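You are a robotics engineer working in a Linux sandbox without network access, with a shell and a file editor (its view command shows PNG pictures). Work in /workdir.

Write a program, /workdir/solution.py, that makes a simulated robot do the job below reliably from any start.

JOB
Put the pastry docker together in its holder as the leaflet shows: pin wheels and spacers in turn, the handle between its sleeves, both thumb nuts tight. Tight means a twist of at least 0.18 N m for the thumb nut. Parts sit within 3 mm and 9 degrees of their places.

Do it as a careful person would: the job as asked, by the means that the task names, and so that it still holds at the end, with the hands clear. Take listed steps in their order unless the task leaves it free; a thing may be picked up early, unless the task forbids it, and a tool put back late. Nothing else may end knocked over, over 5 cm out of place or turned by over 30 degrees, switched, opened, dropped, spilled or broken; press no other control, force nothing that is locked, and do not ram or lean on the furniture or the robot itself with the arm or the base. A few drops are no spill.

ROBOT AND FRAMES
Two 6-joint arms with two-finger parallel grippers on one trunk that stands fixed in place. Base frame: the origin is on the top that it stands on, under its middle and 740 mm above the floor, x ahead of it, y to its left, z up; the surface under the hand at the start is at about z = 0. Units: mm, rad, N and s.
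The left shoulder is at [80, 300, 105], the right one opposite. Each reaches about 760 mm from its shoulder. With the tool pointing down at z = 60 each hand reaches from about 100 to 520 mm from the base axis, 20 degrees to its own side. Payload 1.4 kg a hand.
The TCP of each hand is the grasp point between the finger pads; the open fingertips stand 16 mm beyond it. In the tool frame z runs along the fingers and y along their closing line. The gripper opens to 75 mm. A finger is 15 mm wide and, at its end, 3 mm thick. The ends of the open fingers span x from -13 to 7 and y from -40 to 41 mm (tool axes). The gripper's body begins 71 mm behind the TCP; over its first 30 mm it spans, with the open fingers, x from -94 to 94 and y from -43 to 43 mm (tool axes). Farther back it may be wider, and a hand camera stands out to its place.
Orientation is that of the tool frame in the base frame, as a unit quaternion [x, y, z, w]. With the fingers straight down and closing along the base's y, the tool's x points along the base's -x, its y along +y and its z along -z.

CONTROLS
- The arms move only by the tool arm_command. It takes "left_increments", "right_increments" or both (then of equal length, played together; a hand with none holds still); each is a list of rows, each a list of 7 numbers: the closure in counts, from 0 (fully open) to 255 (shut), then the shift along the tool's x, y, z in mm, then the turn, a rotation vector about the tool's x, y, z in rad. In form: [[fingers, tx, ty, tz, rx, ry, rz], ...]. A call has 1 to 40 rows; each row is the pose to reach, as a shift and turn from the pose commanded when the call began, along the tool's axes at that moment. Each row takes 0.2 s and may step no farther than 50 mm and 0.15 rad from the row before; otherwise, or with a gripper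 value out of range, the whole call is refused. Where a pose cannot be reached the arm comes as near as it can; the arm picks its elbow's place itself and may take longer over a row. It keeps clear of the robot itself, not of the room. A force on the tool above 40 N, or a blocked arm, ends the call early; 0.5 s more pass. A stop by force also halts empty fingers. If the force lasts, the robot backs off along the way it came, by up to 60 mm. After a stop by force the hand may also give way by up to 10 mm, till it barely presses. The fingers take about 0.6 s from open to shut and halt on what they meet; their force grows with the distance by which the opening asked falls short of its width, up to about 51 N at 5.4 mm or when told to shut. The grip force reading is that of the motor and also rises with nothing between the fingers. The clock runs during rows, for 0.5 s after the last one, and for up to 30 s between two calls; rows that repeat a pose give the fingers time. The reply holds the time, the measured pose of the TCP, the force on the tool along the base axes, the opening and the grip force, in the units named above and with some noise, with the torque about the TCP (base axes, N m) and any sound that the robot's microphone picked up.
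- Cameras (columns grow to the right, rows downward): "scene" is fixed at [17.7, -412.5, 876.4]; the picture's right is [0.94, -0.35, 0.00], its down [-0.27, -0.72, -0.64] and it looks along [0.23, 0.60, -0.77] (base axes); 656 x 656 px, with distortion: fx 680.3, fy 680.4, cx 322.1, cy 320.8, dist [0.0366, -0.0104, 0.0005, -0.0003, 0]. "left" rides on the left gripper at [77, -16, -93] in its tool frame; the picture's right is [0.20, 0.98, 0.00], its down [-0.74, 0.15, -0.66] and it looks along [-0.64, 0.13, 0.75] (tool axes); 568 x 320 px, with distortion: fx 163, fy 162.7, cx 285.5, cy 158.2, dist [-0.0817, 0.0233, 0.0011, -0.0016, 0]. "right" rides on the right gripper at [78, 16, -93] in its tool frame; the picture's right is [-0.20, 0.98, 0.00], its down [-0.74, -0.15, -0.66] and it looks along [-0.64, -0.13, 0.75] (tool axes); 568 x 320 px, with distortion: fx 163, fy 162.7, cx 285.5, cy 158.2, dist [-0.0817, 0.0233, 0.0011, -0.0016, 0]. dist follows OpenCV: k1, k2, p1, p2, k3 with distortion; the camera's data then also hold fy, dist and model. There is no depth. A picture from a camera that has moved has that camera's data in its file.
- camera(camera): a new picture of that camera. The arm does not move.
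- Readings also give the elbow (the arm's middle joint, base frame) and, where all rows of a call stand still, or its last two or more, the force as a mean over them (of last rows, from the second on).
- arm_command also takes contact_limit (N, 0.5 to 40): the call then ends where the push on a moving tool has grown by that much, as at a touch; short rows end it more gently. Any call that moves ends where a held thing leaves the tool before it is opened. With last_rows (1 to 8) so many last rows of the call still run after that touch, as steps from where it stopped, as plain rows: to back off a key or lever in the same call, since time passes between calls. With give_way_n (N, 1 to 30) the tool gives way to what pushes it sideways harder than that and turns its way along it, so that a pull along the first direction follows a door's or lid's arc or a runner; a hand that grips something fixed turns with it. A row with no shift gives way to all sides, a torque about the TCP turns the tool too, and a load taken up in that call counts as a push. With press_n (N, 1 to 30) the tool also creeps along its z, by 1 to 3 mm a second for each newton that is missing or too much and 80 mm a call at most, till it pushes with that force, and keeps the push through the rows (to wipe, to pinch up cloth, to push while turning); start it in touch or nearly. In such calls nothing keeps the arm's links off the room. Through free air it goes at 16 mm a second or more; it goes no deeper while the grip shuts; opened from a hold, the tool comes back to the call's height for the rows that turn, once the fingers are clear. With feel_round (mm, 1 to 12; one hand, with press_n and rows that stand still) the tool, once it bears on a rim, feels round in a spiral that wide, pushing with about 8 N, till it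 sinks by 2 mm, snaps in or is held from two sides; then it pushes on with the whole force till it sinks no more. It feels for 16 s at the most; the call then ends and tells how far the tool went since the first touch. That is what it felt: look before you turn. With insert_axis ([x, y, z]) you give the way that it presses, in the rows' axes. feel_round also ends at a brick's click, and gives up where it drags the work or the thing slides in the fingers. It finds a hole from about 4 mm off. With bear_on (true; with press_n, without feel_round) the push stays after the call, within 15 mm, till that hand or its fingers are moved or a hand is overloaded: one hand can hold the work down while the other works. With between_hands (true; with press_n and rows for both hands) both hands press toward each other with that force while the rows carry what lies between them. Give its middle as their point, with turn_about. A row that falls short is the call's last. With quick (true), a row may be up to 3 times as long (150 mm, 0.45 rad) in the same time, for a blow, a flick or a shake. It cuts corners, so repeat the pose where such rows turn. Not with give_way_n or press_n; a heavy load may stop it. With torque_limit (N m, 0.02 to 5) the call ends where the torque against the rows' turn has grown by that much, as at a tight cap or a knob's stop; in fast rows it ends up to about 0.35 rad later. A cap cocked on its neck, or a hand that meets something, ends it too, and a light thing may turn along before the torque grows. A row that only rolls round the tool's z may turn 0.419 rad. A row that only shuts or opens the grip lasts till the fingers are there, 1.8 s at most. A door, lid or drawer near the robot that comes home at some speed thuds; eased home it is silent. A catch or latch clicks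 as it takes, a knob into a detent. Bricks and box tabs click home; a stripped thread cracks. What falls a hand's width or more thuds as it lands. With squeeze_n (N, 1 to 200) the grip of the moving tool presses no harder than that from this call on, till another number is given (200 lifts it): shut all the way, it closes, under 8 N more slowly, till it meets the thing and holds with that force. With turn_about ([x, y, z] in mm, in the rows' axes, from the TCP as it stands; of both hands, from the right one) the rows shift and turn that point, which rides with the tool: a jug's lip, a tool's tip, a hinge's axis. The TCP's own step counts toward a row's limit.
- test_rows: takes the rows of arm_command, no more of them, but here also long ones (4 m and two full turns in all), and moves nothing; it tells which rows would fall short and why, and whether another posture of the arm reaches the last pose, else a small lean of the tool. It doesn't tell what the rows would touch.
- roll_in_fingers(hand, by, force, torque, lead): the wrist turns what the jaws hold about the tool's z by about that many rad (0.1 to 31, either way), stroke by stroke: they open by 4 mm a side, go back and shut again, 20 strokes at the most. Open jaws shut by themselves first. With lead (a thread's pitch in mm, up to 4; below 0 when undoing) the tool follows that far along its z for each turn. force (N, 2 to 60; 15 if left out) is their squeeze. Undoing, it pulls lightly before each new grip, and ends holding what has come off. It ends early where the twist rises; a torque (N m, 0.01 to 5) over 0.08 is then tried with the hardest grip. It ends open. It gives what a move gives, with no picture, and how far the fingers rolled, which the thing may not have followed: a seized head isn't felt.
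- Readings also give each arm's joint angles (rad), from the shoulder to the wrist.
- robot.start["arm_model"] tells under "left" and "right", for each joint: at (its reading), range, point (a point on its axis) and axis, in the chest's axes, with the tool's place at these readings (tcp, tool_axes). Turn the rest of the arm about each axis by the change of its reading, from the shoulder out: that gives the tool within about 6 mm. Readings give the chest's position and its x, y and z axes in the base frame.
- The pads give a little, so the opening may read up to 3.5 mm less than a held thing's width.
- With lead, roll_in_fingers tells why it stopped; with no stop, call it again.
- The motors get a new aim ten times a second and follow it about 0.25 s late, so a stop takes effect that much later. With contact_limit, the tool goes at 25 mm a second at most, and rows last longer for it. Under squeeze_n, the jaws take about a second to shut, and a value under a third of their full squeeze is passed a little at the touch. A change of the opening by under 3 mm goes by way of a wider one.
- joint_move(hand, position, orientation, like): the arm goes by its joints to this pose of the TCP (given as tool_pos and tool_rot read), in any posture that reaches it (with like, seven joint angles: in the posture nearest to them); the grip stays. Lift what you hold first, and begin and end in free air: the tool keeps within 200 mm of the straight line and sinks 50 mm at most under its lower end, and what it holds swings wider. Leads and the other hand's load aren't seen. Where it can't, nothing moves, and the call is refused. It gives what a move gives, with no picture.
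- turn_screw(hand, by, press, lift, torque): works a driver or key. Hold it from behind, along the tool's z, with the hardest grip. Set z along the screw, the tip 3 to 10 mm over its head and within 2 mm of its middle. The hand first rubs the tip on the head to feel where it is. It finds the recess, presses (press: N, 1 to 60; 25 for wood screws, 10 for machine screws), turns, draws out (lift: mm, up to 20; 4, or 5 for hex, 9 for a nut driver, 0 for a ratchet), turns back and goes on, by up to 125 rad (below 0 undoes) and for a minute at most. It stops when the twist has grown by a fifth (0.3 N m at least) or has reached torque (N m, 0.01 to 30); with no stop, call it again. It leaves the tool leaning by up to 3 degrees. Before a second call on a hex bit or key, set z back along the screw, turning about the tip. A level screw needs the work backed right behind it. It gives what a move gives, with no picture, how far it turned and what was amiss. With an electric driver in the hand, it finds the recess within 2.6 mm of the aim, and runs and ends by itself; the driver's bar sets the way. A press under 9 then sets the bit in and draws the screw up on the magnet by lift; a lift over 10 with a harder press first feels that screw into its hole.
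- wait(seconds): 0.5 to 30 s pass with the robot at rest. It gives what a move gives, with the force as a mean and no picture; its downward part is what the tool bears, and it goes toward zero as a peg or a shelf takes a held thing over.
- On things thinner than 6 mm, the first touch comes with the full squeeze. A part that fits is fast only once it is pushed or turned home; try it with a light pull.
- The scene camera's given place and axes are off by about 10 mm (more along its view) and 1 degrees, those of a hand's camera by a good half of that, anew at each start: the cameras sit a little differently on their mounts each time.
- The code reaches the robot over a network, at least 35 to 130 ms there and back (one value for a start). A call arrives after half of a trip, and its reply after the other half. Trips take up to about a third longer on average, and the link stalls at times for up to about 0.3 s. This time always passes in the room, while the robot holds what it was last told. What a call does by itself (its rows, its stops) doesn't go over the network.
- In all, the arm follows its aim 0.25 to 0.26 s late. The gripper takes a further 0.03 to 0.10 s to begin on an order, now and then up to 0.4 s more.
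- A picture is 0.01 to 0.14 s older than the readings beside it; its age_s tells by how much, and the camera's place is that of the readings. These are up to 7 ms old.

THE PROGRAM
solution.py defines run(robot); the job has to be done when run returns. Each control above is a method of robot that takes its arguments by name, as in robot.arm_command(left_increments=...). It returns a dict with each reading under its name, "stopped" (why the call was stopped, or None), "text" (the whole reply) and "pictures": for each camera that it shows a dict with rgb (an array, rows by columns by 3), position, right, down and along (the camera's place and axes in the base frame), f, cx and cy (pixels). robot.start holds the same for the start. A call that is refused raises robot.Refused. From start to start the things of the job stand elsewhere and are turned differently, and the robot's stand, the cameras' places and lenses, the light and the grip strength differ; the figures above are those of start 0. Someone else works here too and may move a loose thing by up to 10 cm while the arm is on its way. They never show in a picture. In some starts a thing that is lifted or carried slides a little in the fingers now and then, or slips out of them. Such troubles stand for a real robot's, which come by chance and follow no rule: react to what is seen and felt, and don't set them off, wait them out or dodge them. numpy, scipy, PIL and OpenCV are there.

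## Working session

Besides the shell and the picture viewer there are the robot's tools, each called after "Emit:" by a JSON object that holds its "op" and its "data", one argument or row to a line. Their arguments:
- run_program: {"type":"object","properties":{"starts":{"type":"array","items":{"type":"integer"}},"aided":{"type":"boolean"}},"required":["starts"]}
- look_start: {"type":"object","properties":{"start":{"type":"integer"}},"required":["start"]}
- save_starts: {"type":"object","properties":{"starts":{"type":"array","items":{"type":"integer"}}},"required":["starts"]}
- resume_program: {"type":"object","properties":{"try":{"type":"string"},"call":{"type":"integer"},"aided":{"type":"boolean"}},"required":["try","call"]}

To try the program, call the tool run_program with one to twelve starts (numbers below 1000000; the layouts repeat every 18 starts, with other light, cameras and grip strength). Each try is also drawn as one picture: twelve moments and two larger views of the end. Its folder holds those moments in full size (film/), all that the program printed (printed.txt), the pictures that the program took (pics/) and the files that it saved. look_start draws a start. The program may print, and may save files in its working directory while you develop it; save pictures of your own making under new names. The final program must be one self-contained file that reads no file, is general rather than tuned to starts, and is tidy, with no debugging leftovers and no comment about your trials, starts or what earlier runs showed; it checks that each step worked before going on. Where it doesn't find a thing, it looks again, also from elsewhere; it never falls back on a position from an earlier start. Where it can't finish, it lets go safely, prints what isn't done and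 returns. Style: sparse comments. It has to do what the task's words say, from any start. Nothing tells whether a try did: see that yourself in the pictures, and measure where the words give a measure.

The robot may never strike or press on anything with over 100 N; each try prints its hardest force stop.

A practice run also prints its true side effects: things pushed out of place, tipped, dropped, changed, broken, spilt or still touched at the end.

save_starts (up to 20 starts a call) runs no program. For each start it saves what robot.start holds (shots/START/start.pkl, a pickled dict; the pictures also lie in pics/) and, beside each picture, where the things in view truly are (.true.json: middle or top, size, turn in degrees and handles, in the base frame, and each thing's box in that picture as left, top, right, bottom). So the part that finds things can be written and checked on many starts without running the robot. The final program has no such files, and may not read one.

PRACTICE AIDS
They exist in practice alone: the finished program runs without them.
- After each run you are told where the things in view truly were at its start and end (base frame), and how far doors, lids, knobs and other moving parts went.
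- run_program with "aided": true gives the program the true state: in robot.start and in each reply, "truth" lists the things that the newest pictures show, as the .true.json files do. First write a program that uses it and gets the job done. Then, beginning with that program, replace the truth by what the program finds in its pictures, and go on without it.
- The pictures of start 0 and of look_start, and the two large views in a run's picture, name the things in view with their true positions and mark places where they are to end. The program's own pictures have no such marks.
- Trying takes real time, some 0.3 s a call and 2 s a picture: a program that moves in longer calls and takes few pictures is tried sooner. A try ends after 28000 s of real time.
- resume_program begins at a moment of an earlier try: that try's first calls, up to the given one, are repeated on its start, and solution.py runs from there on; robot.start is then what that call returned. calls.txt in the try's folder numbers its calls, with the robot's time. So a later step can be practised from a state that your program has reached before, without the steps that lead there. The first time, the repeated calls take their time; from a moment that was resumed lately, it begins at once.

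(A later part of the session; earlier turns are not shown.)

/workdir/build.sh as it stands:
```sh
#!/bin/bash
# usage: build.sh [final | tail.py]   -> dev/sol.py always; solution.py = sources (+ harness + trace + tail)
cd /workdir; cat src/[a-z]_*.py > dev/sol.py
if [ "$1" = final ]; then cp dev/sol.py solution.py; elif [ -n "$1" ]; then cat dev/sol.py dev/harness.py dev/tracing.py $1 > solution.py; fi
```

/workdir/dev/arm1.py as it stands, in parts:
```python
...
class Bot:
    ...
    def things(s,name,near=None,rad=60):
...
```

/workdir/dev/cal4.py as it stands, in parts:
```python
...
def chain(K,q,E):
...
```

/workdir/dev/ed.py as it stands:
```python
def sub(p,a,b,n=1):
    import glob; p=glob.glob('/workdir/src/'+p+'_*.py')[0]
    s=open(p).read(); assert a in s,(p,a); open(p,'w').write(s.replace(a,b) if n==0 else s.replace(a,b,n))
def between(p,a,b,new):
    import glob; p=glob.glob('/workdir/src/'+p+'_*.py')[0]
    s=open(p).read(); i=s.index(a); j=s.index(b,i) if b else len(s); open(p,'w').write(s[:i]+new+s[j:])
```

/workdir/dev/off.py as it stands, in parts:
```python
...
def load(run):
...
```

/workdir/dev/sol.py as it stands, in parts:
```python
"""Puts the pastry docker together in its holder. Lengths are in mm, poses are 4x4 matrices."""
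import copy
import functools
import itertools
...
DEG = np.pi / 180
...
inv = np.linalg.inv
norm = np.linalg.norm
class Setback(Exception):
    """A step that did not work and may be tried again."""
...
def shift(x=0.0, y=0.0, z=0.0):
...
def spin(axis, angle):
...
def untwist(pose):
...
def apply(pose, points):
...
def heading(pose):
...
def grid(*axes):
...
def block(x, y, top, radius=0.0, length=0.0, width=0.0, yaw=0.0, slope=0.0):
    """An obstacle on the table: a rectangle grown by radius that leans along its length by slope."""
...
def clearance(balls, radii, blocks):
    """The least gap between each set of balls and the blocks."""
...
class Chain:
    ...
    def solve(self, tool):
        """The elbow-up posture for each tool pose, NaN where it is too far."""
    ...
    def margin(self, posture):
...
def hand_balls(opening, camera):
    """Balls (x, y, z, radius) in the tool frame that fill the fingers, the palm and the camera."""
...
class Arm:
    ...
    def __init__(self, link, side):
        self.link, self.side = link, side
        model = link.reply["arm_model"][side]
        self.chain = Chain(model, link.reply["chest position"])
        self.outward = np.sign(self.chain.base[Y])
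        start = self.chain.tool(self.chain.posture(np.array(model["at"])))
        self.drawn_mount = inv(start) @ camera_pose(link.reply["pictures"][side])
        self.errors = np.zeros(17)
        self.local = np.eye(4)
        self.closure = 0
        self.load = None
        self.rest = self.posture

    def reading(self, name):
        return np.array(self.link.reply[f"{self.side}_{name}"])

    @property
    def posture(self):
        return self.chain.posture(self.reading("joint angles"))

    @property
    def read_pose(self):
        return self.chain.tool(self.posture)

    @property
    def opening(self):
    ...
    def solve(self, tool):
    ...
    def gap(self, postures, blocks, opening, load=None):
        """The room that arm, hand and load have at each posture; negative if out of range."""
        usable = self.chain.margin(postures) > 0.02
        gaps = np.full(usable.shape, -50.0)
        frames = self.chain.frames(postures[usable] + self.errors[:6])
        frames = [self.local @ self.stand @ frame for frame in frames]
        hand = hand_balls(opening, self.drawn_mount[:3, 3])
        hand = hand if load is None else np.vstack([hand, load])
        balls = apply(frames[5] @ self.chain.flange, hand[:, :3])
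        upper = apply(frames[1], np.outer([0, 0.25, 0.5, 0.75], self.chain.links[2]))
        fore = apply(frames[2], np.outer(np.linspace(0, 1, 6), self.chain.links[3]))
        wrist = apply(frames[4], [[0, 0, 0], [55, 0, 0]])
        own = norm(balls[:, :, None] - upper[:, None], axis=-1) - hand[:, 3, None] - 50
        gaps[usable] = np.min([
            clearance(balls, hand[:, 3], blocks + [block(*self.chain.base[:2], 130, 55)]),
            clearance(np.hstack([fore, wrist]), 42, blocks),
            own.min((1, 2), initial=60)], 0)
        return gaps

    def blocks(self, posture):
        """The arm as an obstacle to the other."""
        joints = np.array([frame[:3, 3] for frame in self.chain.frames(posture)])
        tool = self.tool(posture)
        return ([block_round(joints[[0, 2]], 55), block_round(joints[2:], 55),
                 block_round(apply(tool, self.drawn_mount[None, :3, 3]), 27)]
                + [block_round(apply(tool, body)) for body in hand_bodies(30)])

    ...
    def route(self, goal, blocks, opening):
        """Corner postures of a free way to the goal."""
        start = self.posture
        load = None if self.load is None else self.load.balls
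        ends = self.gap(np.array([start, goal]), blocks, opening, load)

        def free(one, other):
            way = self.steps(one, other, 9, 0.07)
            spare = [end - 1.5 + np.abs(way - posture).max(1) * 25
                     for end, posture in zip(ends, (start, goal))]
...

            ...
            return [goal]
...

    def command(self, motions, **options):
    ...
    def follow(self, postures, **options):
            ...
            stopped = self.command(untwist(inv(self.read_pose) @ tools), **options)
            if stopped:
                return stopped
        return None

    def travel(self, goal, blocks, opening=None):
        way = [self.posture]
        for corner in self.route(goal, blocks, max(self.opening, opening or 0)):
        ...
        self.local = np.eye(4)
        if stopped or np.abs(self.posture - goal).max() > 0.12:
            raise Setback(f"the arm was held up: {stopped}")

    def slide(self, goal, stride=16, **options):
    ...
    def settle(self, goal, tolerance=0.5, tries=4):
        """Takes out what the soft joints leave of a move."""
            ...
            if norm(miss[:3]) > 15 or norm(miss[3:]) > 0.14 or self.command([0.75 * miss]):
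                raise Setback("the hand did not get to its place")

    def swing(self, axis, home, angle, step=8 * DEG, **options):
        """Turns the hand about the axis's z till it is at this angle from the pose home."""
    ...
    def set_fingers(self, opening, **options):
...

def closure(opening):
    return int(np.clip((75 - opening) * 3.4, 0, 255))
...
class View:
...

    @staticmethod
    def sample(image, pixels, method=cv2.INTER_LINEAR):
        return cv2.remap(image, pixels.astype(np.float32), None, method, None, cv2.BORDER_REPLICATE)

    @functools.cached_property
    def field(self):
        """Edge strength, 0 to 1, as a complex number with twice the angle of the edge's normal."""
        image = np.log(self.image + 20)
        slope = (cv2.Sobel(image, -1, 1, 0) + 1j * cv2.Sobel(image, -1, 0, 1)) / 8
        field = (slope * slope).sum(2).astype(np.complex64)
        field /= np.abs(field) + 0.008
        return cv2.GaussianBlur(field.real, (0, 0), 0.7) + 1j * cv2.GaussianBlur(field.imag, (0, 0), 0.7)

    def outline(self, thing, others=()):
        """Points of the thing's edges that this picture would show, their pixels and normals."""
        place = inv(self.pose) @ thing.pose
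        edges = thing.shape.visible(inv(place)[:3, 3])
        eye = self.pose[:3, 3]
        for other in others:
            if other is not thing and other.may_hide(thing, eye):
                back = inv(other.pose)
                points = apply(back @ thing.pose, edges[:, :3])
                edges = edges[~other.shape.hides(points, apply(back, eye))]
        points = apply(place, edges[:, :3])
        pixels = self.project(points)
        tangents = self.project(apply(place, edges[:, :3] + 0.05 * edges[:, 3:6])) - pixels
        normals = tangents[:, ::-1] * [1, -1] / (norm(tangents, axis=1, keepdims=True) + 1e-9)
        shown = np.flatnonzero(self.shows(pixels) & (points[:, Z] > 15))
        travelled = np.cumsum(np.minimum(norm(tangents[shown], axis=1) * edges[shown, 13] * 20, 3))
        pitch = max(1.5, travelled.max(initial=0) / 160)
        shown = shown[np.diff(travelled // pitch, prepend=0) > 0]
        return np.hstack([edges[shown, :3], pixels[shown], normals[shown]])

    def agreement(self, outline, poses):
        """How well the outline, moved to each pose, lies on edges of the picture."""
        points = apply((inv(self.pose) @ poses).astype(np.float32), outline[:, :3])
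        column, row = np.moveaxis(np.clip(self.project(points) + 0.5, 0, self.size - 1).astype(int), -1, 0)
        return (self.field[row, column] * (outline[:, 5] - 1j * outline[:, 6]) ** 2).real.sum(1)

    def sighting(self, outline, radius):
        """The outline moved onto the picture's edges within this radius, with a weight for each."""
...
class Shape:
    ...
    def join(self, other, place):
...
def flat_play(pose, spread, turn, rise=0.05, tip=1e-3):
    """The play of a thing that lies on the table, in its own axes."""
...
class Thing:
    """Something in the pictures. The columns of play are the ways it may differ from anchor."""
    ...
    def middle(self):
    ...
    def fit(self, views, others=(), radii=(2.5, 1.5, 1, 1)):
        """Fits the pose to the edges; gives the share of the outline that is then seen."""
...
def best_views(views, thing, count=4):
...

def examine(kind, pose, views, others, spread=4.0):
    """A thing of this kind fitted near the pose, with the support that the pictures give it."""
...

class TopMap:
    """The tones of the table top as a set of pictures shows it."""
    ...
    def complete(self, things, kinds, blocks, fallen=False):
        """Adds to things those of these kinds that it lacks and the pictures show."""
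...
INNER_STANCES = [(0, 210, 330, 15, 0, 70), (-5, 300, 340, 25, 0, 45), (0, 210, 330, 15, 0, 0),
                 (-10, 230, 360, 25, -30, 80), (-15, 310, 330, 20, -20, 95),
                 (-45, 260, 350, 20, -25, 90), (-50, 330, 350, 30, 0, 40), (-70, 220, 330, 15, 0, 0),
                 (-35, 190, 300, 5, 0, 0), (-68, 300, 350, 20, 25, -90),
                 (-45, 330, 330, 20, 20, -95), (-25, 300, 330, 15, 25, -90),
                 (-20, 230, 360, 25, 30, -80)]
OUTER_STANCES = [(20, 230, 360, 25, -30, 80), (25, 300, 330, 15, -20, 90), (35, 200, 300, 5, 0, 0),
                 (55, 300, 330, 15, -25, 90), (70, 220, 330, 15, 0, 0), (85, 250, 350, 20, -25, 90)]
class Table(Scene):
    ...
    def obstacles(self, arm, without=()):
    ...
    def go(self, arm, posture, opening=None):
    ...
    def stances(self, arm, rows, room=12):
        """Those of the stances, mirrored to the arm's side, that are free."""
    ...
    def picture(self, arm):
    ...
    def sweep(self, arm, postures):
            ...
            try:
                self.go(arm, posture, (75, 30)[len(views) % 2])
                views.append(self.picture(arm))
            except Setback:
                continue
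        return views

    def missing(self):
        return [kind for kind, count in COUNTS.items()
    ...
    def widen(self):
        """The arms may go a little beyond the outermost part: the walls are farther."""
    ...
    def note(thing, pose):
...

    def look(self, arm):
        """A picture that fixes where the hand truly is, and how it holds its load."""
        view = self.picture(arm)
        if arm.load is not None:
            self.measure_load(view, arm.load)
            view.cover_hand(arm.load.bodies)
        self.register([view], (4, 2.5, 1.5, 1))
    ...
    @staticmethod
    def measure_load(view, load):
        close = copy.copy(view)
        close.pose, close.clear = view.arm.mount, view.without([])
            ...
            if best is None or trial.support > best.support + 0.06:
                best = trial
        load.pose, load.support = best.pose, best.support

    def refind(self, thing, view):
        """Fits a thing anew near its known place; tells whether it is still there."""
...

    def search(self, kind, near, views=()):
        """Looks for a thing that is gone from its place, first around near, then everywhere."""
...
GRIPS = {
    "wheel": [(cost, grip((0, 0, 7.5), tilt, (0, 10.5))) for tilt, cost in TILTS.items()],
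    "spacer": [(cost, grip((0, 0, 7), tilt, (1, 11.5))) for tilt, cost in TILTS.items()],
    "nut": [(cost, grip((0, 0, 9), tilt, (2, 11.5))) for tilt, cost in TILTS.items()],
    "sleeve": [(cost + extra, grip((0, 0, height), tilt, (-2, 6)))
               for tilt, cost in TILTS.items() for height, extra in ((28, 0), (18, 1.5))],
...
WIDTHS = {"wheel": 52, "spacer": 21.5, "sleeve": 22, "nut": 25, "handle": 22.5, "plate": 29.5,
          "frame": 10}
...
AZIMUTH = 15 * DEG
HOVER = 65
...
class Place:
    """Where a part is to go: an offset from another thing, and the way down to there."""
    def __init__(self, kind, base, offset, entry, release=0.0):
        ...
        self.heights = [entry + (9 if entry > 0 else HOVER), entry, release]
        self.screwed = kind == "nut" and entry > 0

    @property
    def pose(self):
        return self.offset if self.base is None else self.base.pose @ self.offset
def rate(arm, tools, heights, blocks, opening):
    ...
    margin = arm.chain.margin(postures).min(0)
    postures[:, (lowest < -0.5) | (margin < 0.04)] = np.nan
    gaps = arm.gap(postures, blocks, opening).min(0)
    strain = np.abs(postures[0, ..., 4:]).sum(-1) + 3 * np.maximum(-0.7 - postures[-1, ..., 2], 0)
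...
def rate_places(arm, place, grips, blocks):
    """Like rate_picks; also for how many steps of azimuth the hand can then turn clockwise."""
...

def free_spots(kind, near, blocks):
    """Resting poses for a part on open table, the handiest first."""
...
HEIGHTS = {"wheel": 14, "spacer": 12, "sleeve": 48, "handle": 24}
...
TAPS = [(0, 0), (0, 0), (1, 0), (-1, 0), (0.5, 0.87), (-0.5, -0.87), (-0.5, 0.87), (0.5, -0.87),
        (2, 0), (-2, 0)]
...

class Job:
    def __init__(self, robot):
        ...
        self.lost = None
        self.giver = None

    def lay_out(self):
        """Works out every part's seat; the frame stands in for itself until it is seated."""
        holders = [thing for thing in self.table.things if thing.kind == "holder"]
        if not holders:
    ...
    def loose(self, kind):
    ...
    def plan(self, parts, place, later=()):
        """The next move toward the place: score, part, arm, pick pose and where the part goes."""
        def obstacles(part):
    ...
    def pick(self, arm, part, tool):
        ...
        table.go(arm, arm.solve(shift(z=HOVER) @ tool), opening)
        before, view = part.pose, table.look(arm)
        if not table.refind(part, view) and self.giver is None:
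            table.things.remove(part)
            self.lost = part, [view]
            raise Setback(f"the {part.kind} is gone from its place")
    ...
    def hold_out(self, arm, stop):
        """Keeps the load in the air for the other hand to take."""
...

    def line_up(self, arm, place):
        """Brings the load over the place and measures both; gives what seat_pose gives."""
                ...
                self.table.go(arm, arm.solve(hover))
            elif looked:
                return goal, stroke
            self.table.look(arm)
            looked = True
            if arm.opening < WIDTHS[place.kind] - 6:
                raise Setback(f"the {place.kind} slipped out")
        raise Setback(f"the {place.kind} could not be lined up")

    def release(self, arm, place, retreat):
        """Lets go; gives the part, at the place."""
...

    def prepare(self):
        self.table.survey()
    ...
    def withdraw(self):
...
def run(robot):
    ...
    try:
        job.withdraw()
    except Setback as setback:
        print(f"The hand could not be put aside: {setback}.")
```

View /workdir/v/a.png

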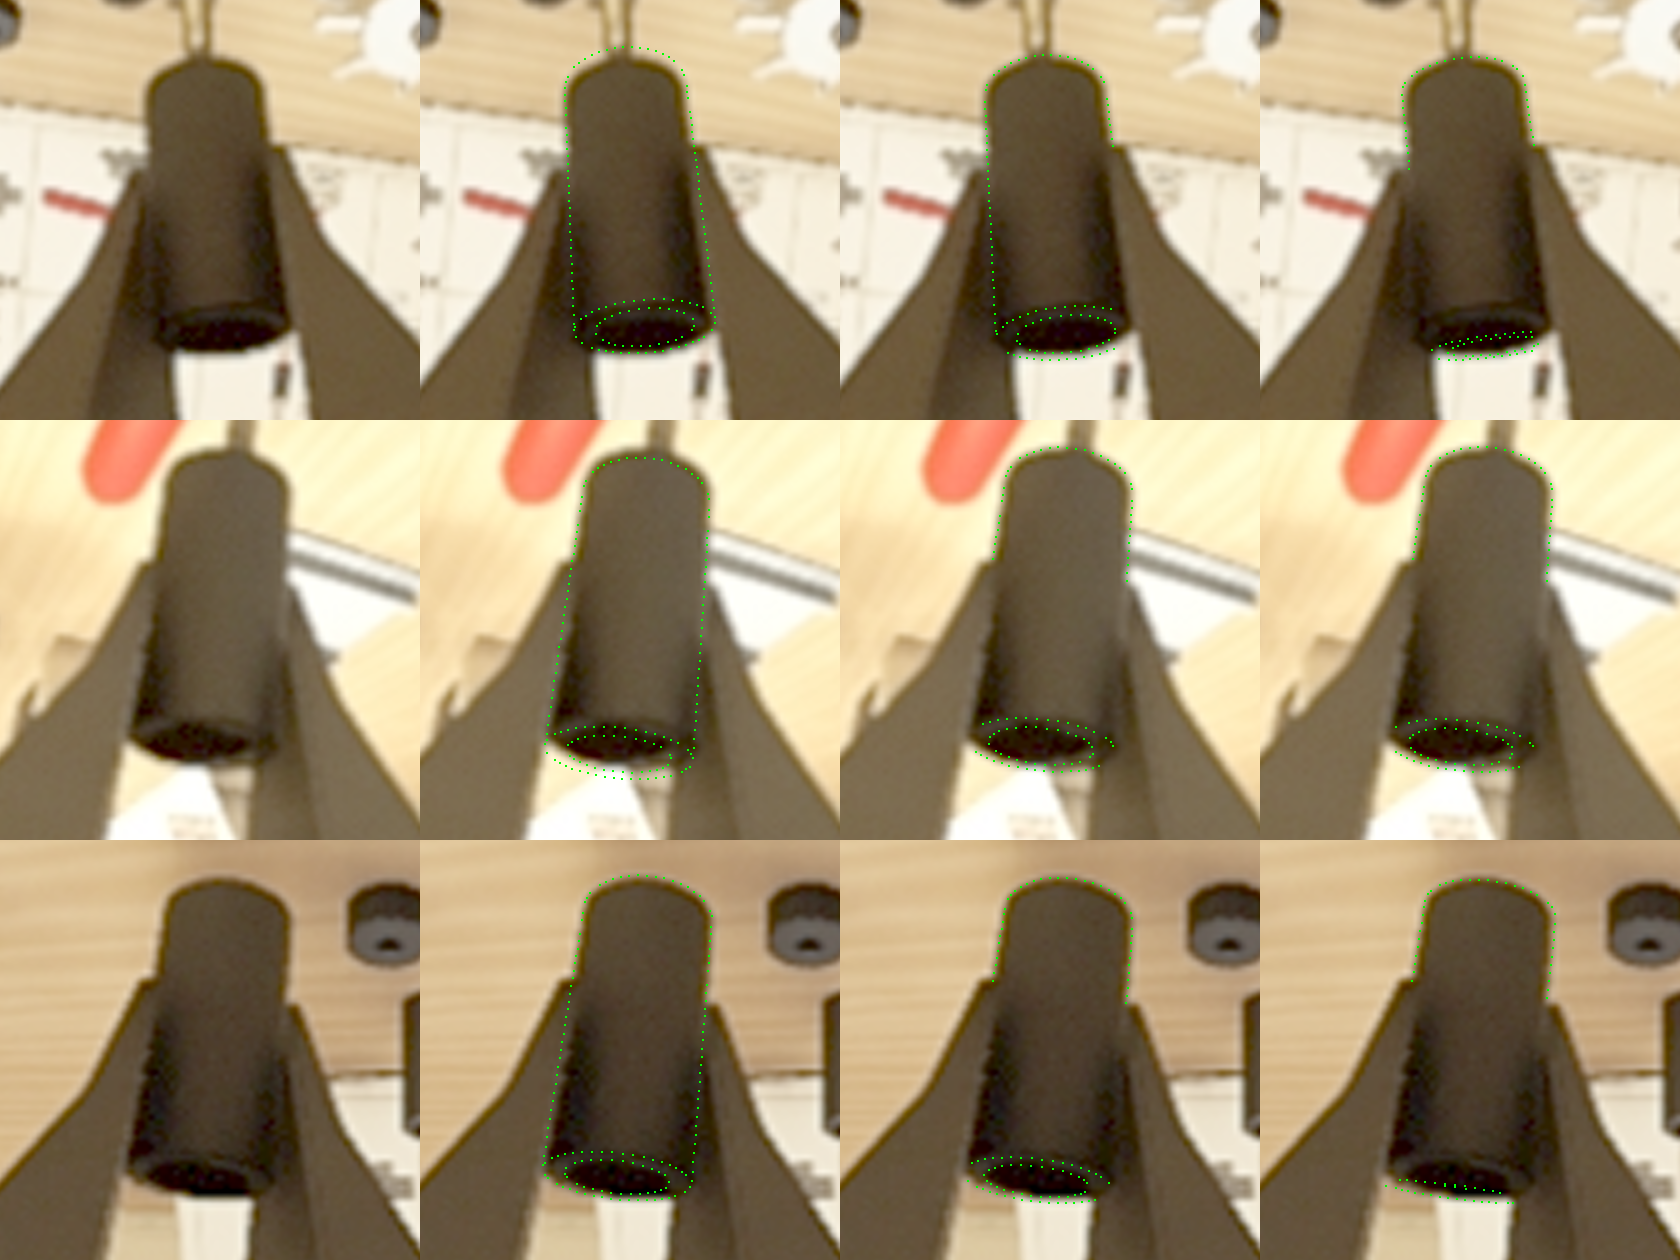

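```bash
cd /workdir; cp -r src src_025; cd dev; cat > e10.py <<'E'
from ed import *
# ---- arm
sub('b','''        self.load = None
        self.rest = self.posture
''','''        self.load = None
        self.rest = self.posture
        self.failures = []
''')
between('b','        hand = hand_balls(opening, self.drawn_mount[:3, 3])\n        hand = hand if','    def blocks(self, posture):','''        tools = frames[5] @ self.chain.flange
        hand = hand_balls(opening, self.drawn_mount[:3, 3])
        hand = hand if load is None else np.vstack([hand, load])
        fore = apply(frames[2], np.outer(np.linspace(0, 1, 6), self.chain.links[3]))
        wrist = apply(frames[4], [[0, 0, 0], [55, 0, 0]])
        gaps[usable] = np.min([clearance(apply(tools, hand[:, :3]), hand[:, 3], blocks),
                               clearance(np.hstack([fore, wrist]), 42, blocks),
                               self.own_gap(postures[usable], load)], 0)
        return gaps

    def own_gap(self, postures, load):
        """The room to the arm's own base and upper arm, with the wide hand that the robot assumes."""
        flanks = [[x, y, z, 11] for x, y, z in grid((-83, -42, 0), (-54, 54), (-72, -92)).T]
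        hand = np.vstack([hand_balls(75, self.drawn_mount[:3, 3]), flanks, *([] if load is None else [load])])
        frames = self.chain.frames(postures)
        balls = apply(frames[5] @ self.chain.flange, hand[:, :3])
        x, y, z = np.moveaxis(apply(inv(frames[1]), balls), -1, 0)
        upper = np.sqrt(x * x + y * y + (z - z.clip(0, 200)) ** 2) - hand[:, 3] - 48
        base = [block(*self.chain.base[:2], 130, 50), block(*self.chain.base[:2], 60, 7, 72, 200)]
        return np.minimum(upper.min(-1, initial=60), clearance(balls, hand[:, 3], base))

''')
sub('b','''        ends = self.gap(np.array([start, goal]), blocks, opening, load)
''','''        ends = np.clip([start, goal], self.chain.low + 0.03, self.chain.high - 0.03)
        ends = self.gap(ends, blocks, opening, load)
''')
sub('b','''        if stopped or np.abs(self.posture - goal).max() > 0.12:
            raise Setback(f"the arm was held up: {stopped}")
''','''        if stopped:
            raise Setback(f"the arm was held up: {stopped}")
        if np.abs(self.posture - goal).max() > 0.12:
            self.failures.append(goal)
            raise Setback("the arm fell short")
''')
sub('b','''                raise Setback("the hand did not get to its place")
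''','''                self.failures.append(self.solve(goal))
                raise Setback("the hand did not get to its place")
''')
between('b','    @property\n    def down','def closure','''    def over(self, goal):
        return (self.tool() - goal)[Z, 3]

    @property
    def axes(self):
        """The room's axes as the rows have to name them."""
        moved = self.chain.tool(self.solve(shift(*np.eye(3) * -0.1) @ self.tool()))
        axes = (inv(self.read_pose) @ moved)[:, :3, 3] / -0.1
        return np.where(np.isnan(axes), self.tool()[:3, :3], axes)

    @property
    def down(self):
        return (-self.axes[Z]).tolist()

    def sink(self, goal, height, force=4, wriggles=()):
        """Presses down till the tool is at this height over goal or stalls; gives its height."""
        wriggles = [0, *wriggles]
        while wriggles and (before := self.over(goal)) > height:
            count = 8 if wriggles[0] else int(np.clip((before - height) / 2.5 + 2, 4, 12))
            angles = np.arange(count) * np.pi / 3.5
            rows = np.column_stack([np.sin(angles), np.sin(2 * angles)]) @ self.axes[:2] * wriggles[0]
            stopped = self.command(np.pad(rows, ((0, 0), (0, 3))), press_n=force, insert_axis=self.down)
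            if stopped:
                raise Setback(f"the press was stopped: {stopped}")
            if before - self.over(goal) < 1.2:
                wriggles.pop(0)
        return self.over(goal)


''')
# ---- find
between('f','def examine','class TopMap','''def examine(kind, pose, views, others, spread=4.0, rise=0.05):
    """A thing of this kind fitted near the pose, with the support that the pictures give it."""
    found = Thing(kind, pose, None)
    views = best_views(views, found) if len(views) > 1 else views
    turn = {"wheel": 0.15, "nut": 0.2}.get(kind, 1e-3) if found.upright else 0.02 * spread
    for phase in (0, 15 * DEG, 30 * DEG)[:(1 + 2 * (kind == "wheel")) * bool(views)]:
        thing = Thing(kind, pose @ spin(Z, phase), flat_play(pose, spread, turn, rise))
        thing.search(views, others)
        thing.support = thing.fit(views, others)
        found = max(found, thing, key=lambda each: each.support)
    return found


''')
# ---- table
sub('g','''    def look(self, arm):
        """A picture that fixes where the hand truly is, and how it holds its load."""
        view = self.picture(arm)
        if arm.load is not None:
            self.measure_load(view, arm.load)
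''','''    def look(self, arm, doubt=False):
        """A picture that fixes where the hand truly is, and how it holds its load."""
        view = self.picture(arm)
        if arm.load is not None:
            self.measure_load(view, arm.load, doubt)
''')
sub('g','''    def measure_load(view, load):
''','''    def measure_load(view, load, doubt):
        """Fits the load near its last known hold, and farther off if that fails or is in doubt."""
''')
sub('g','''                best = trial
''','''                best = trial
            if best.support > 0.38 and not doubt:
                break
''')
between('g','    def search(self, kind',None,'''    def tour(self, near):
        """Pictures from high up, taken one after the other, first those that show the spot near."""
        stops = [(arm, posture) for arm in self.arms
                 for posture in self.stances(arm, INNER_STANCES + OUTER_STANCES)]

        def distance(stop):
            camera = stop[0].camera(stop[1])[0]
            spot = camera[:3, 3] - camera[:3, Z] * camera[Z, 3] / min(camera[Z, Z], -0.7) / 2
            return norm((spot - near)[:2]) + 120 * (stop[0] is not self.active)

        while stops:
            arm, posture = stops.pop(np.argmin([distance(stop) for stop in stops]))
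            with contextlib.suppress(Setback):
                self.go(arm, posture, 75)
                yield self.look(arm)

    def search(self, kind, near, views=()):
        """Looks for a thing that is gone from its place; tells whether it was found."""
        views, count, tour = list(views), len(self.things), self.tour(near)
        tall = [thing for thing in self.things if thing.middle[Z] > 30]
        while fresh := list(itertools.islice(tour, 2 if len(views) < 4 else 4)):
            views += fresh
            TopMap(views[-12:], tall).complete(self.things, [kind], self.fixed + self.footings, True)
            if len(self.things) > count:
                for thing in self.things[count:]:
                    self.note(thing, thing.pose)
                self.widen()
                return True
        return False
''')
sub('a','import copy\n','import contextlib\nimport copy\n')
sub('g','''            try:
                self.go(arm, posture, (75, 30)[len(views) % 2])
                views.append(self.picture(arm))
            except Setback:
                continue
''','''            with contextlib.suppress(Setback):
                self.go(arm, posture, (75, 30)[len(views) % 2])
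                views.append(self.picture(arm))
''')
# ---- plan
sub('h','''        self.screwed = kind == "nut" and entry > 0
''','''        self.screwed = kind == "nut" and entry > 0
        self.part = None
        self.turned = 0
''')
sub('h','''    postures[:, (lowest < -0.5) | (margin < 0.04)] = np.nan
''','''    for failure in arm.failures:
        margin[(np.abs(postures - failure).max(-1) < 0.14).any(0)] = -1
    postures[:, (lowest < -0.5) | (margin < 0.04)] = np.nan
''')
sub('h','''def free_spots(''','''def best_screwing(arms, place, obstacles, active):
    """The arm, tool pose and stroke that are best for turning a nut that sits on its stud."""
    costs, grips = map(np.array, zip(*GRIPS["nut"]))
    options = []
    for arm in arms:
        scores, tools, strokes = rate_places(arm, place, grips, obstacles(arm))
        scores += 4 * (arm is active) - costs[:, None]
        best = np.unravel_index(scores.argmax(), scores.shape)
        options.append((scores[best], arm, tools[best], strokes[best] * AZIMUTH))
    score, arm, tool, stroke = max(options, key=lambda option: option[0])
    if score == -np.inf:
        raise Setback("there is no room to turn the nut")
    return arm, tool, stroke


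def free_spots(''')
# ---- job
between('i','TAPS = ','class Job','''TAPS = [(0, 0), (1, 0), (-1, 0), (0, 0), (2, 0), (-2, 0), (0.5, 0.87), (-0.5, -0.87), (-0.5, 0.87),
        (0.5, -0.87), (3, 0), (-3, 0)]
LEAD_IN, TURNS = 5, 6
TIGHT = 0.35


''')
sub('i','''        self.giver = None

    def lay_out''','''        self.giver = None
        self.clear_height = 0
        self.unseen = []

    def lay_out''')
sub('i','''        before, view = part.pose, table.look(arm)
''','''        before, view, self.clear_height = part.pose, table.look(arm), tool[Z, 3] + HOVER
''')
sub('i','''    def line_up(self, arm, place):''','''    def line_up(self, arm, place, doubt=False):''')
sub('i','''            elif looked:
                return goal, stroke
            self.table.look(arm)
            looked = True
            if arm.opening < WIDTHS[place.kind] - 6:
                raise Setback(f"the {place.kind} slipped out")
''','''            elif looked:
                self.clear_height = hover[Z, 3]
                return goal, stroke
            self.check_hold(arm)
            self.table.look(arm, doubt and not looked)
            looked = True
''')
between('i','    def release(','    def prepare','''    @staticmethod
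    def check_hold(arm):
        if arm.opening < WIDTHS[arm.load.kind] - 6:
            raise Setback(f"the {arm.load.kind} slipped out")

    def release(self, arm, place):
        """Lets go; gives the part, at the place."""
        self.check_hold(arm)
        part, arm.load = arm.load, None
        part.pose = place.pose
        arm.set_fingers(min(WIDTHS[part.kind] + 16, 75))
        return part

    def set_down(self, arm, stop):
        goal, _ = self.line_up(arm, stop)
        arm.slide(shift(z=5) @ goal)
        arm.sink(goal, -3, 2)
        self.table.things.append(self.release(arm, stop))
        self.table.note(self.table.things[-1], stop.pose)
        arm.slide(shift(z=HOVER) @ goal, 22)

    @staticmethod
    def approach(arm, place, goal, offset):
        """Puts the load just over its rod, off by ahead and aside as the camera sees it."""
        goal = shift(*spin(Z, heading(goal))[:2, :2] @ offset) @ goal
        above = shift(z=place.entry + 3) @ goal
        arm.slide(above)
        arm.settle(above, 0.5)
        return goal

    def insert(self, arm, place):
        """Feels a ring or the plate over the rods' ends, or the frame into its holes."""
        ring = place.kind in HEIGHTS
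        aim, enough = (place.entry - 22, place.entry - 19.5) if ring else (0.5, 4)
        for tried, tap in enumerate(TAPS):
            goal, _ = self.line_up(arm, place, tried == 3)
            goal = self.approach(arm, place, goal, np.multiply(tap, 1.6 if place.kind == "plate" else 3))
            height = arm.sink(goal, aim, 6 if place.kind == "frame" else 4)
            if enough - ring * 2 < height < place.entry - 4:
                height = arm.sink(goal, aim, 5, (1.2, 2, 3))
            if height < enough:
                return goal
            arm.slide(shift(z=place.heights[0] - height) @ arm.tool())
        raise Setback(f"the {place.kind} would not go on")

    def lower(self, arm, goal):
        """Takes a ring down its rod as far as the hand has room."""
        heights = np.arange(arm.over(goal), 1.5, -3)
        postures = arm.solve(shift(z=heights) @ goal)
        free = np.logical_and.accumulate(arm.gap(postures, self.table.obstacles(arm), arm.opening + 14) > 4)
        if free.sum() > 1:
            arm.slide(shift(z=heights[free][-1]) @ goal, 10)

    def start_nut(self, arm, place):
        """Feels the stud's end with the nut's face, then turns the nut till it drops over it."""
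        goal, _ = self.line_up(arm, place)
        goal = self.approach(arm, place, goal, (0, 6.5))
        end = arm.sink(goal, place.entry - 7, 3)
        for tried, tap in enumerate(TAPS):
            arm.slide(shift(z=place.heights[0] - arm.over(goal)) @ arm.tool())
            hold = arm.load.middle
            goal, stroke = self.line_up(arm, place, tried == 3)
            end += (arm.tool()[:3, :3] @ (hold - arm.load.middle))[Z] * -1
            goal = self.approach(arm, place, goal, np.multiply(tap, 1.6))
            arm.sink(goal, end - 1, 3)
            axis = shift(*apply(arm.tool(), arm.load.middle))
            arm.swing(axis, arm.tool(), -stroke, press_n=3, insert_axis=arm.down)
            if arm.over(goal) < end - 2.7:
                place.turned = stroke / (2 * np.pi)
                return arm.tool()
        raise Setback("the nut would not go on")

    def fit_part(self, arm, place):
        goal = self.start_nut(arm, place) if place.screwed else self.insert(arm, place)
        if place.kind in HEIGHTS:
            self.lower(arm, goal)
        part = self.release(arm, place)
        place.part = self.frame if place.kind == "frame" else part
        place.part.landmark = place.kind == "frame"
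        self.table.things.append(place.part)
        if place.screwed:
            part.pose = shift(z=TURNS) @ part.pose
        up = shift(z=place.heights[0] + 4) @ goal
        arm.slide(goal @ shift(z=-45) if place.kind == "frame" else up, 22)

    def confirm(self, place):
        """Checks by sight that the part is at its place, or else looks for it on the table."""
        table, part = self.table, place.part
        near = [] if table.active is None else [table.look(table.active)]
        for view in itertools.chain(near, itertools.islice(table.tour(part.middle), 3)):
            others = [thing for thing in table.things if thing is not part]
            part.support = examine(part.kind, part.pose, [view], others, 1, 1).support
            if part.support > 0.42:
                return
        table.things.remove(part)
        if table.search(part.kind, part.middle):
            place.part = None
            raise Setback(f"the {part.kind} fell off")
        table.things.append(part)
        self.unseen.append(part.kind)

    def screw(self, place):
        """Runs the nut down in strokes till it is tight."""
        table, before = self.table, place.pose
        arm, goal, stroke = best_screwing(self.arms, place, lambda arm: table.obstacles(arm, [place.part]),
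                                          table.active)
        self.clear_height = goal[Z, 3] + place.heights[0] + 8
        table.go(arm, arm.solve(shift(z=place.heights[0] + 8) @ goal), 42)
        table.look(arm)
        goal, axis, drag = place.pose @ inv(before) @ goal, shift(*place.pose[:3, 3]), []
        arm.slide(shift(z=TURNS + 2) @ goal)
        try:
            while True:
                home = shift(z=max(TURNS - place.turned, 0)) @ goal
                arm.settle(home, 1, 2)
                arm.set_fingers(0, squeeze_n=25)
                if abs(arm.opening - WIDTHS["nut"]) > 4 or place.turned > 2 * TURNS:
                    raise Setback("the nut does not run down")
                stopped = arm.swing(axis, home, -stroke, torque_limit=0.25)
                drag += [] if stopped else [arm.reading("wrist_torque")[Z]]
                tight = stopped and self.tighten(arm, axis, home, stroke, np.median(drag or [0.1]))
                place.turned -= untwist(arm.tool() @ inv(home))[5] / (2 * np.pi)
                if tight:
                    break
                arm.set_fingers(37)
                arm.swing(axis, shift(z=0.7) @ home, 0, 22 * DEG, quick=True)
        finally:
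            arm.set_fingers(42)
        if place.turned < TURNS - 2.5:
            arm.failures.append(arm.posture)
            raise Setback("the nut binds before it is down")
        place.part.pose = place.pose
        arm.slide(shift(z=place.heights[0] + 4) @ arm.tool(), 22)

    @staticmethod
    def tighten(arm, axis, home, stroke, drag):
        """Turns on in small steps; tells whether the twist has grown by enough beyond the drag."""
        arm.set_fingers(0, squeeze_n=200)
        twists = [0]
        for angle in np.arange(untwist(arm.tool() @ inv(home))[5], -stroke, -3 * DEG):
            arm.swing(axis, home, angle - 3 * DEG)
            twists.append(arm.reading("wrist_torque")[Z] - drag)
            if min(twists[-2:]) > TIGHT or min(twists[-6:]) > 0.8 * TIGHT:
                return True
        return False

    def recover(self):
        """Gets the hand up and clear after a setback, and finds what has been lost."""
        arm = self.table.active
        if arm is None:
            return
        if arm.load is not None:
            arm.set_fingers(0)
            if arm.opening < WIDTHS[arm.load.kind] - 6:
                self.lost, arm.load = (arm.load.kind, arm.tool()[:3, 3], []), None
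        up = shift(z=max(self.clear_height - arm.tool()[Z, 3], 10)) @ arm.tool()
        if arm.chain.margin(arm.solve(up)) > 0:
            arm.slide(up)
        if self.lost is not None:
            lost, self.lost = self.lost, None
            self.table.search(*lost)

    def empty_hands(self):
        for arm in self.arms:
            if arm.load is not None:
                hold = inv(arm.load.pose)[None]
                blocks = self.table.obstacles(arm)
                for pose in free_spots(arm.load.kind, arm.tool()[:3, 3], blocks):
                    stop = Place(arm.load.kind, None, pose, 0)
                    if rate_places(arm, stop, hold, blocks)[0].max() > 5:
                        self.set_down(arm, stop)
                        break

    def advance(self, place):
        """Brings a part to the place, or nearer to it."""
        arm, stop = self.table.active, place
        if arm is None or arm.load is None:
            if not self.loose(place.kind) and not self.table.search(place.kind, place.pose[:3, 3]):
                raise Setback(f"no {place.kind} was found")
            part, arm, tool, stop = self.plan(self.loose(place.kind), place)
            self.pick(arm, part, tool)
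        if stop is place:
            self.fit_part(arm, place)
        elif place.kind == "frame":
            self.hold_out(arm, stop)
        else:
            self.set_down(arm, stop)

    def mount(self, place):
        setbacks = []
        for _ in range(14):
            try:
                if place.part is None:
                    self.advance(place)
                if place.part is not None:
                    self.confirm(place)
                    if place.screwed:
                        self.screw(place)
                        self.confirm(place)
                    return
            except Setback as setback:
                setbacks.append(setback)
                with contextlib.suppress(Setback):
                    self.recover()
                    if len(setbacks) % 2 == 0:
                        self.empty_hands()
        raise setbacks[-1] if setbacks else Setback(f"the {place.kind} did not get to its place")

''')
sub('i','''            self.lost = part, [view]''','''            self.lost = part.kind, part.middle, [view]''')
sub('i','''            except Setback:
                self.recover()
                self.empty_hands()
''','''            except Setback:
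                with contextlib.suppress(Setback):
                    self.recover()
                    self.empty_hands()
''')
sub('i','''    try:
        job.withdraw()''','''    if job.unseen:
        print("Fitted by touch, but not seen in place:", ", ".join(job.unseen))
    try:
        job.withdraw()''')
E
python3 e10.py; cd ..; ./build.sh; cat dev/t18.py
```

```text
from ck import *
def desc(arm,tool):
    q=arm.solve(tool); return '%s t%.0f q%s'%(arm.side[0],np.degrees(np.arccos(-tool[2,2])),np.degrees(q).round().astype(int))
def fixjob(run):
    J=getjob(run); T=J.table
    if not hasattr(T,'footings'): T.footings=[block(*arm.chain.base[:2], 20, 0, 72, 200) for arm in T.arms]
    J.lay_out(); return J
if __name__=='__main__':
  V='-v' in sys.argv
  for run in [a for a in sys.argv[1:] if a!='-v']:
    J=fixjob(run); T=J.table; print(run,'holder',J.places[0].pose[:2,3])
    t=time.time()
    for part in [thing for kind in WIDTHS for thing in J.loose(kind) if kind != "frame"]:
        last = max(i for i, place in enumerate(J.places) if place.kind == part.kind)
        later = [Thing(place.kind, place.pose, None) for place in J.places[:last]]
        try:
            _, arm, tool, stop = J.plan([part], J.places[last], later)
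            if stop.base is None: print('  room:',part.kind,part.middle,'->',stop.pose[:2,3],desc(arm,tool)); part.pose=stop.pose
        except Setback as e: print('  room FAIL',part.kind,part.middle,e)
    print('  make_room %.0fs'%(time.time()-t))
    for place in J.places:
        rests=[a.rest for a in T.arms]
        for k in range(3):
            t=time.time()
            try: part,arm,tool,stop=J.plan(J.loose(place.kind),place)
            except (Setback,ValueError) as e: print('  FAIL',place.kind,e); break
            T.active=arm; hold=inv(part.pose)@tool
            sc,tools,strokes=rate_places(arm,stop,hold[None] if part.kind not in ROUND else (spin(Z,np.arctan2(hold[X,Y],hold[Y,Y]))@hold)[None],T.obstacles(arm,[part]))
            b=sc[0].argmax()
            if V or stop is not place or place.kind in('frame','plate','nut','handle') or sc[0,b]<12: print('  %-6s %s %s | %s %.0f st%d %s %.1fs'%(place.kind,part.middle[:2].round(),desc(arm,tool),desc(arm,tools[0,b]),sc[0,b],strokes[0,b],'' if stop is place else 'RELAY %s %.0f'%(stop.pose[:3,3],np.degrees(heading(stop.pose))),time.time()-t))
            part.pose=stop.pose
            if stop is not place and part.kind=='frame': arm.rest=arm.solve(tools[0,b])
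            if stop is place:
                part.landmark=False; break
        for a,r in zip(T.arms,rests): a.rest=r
```

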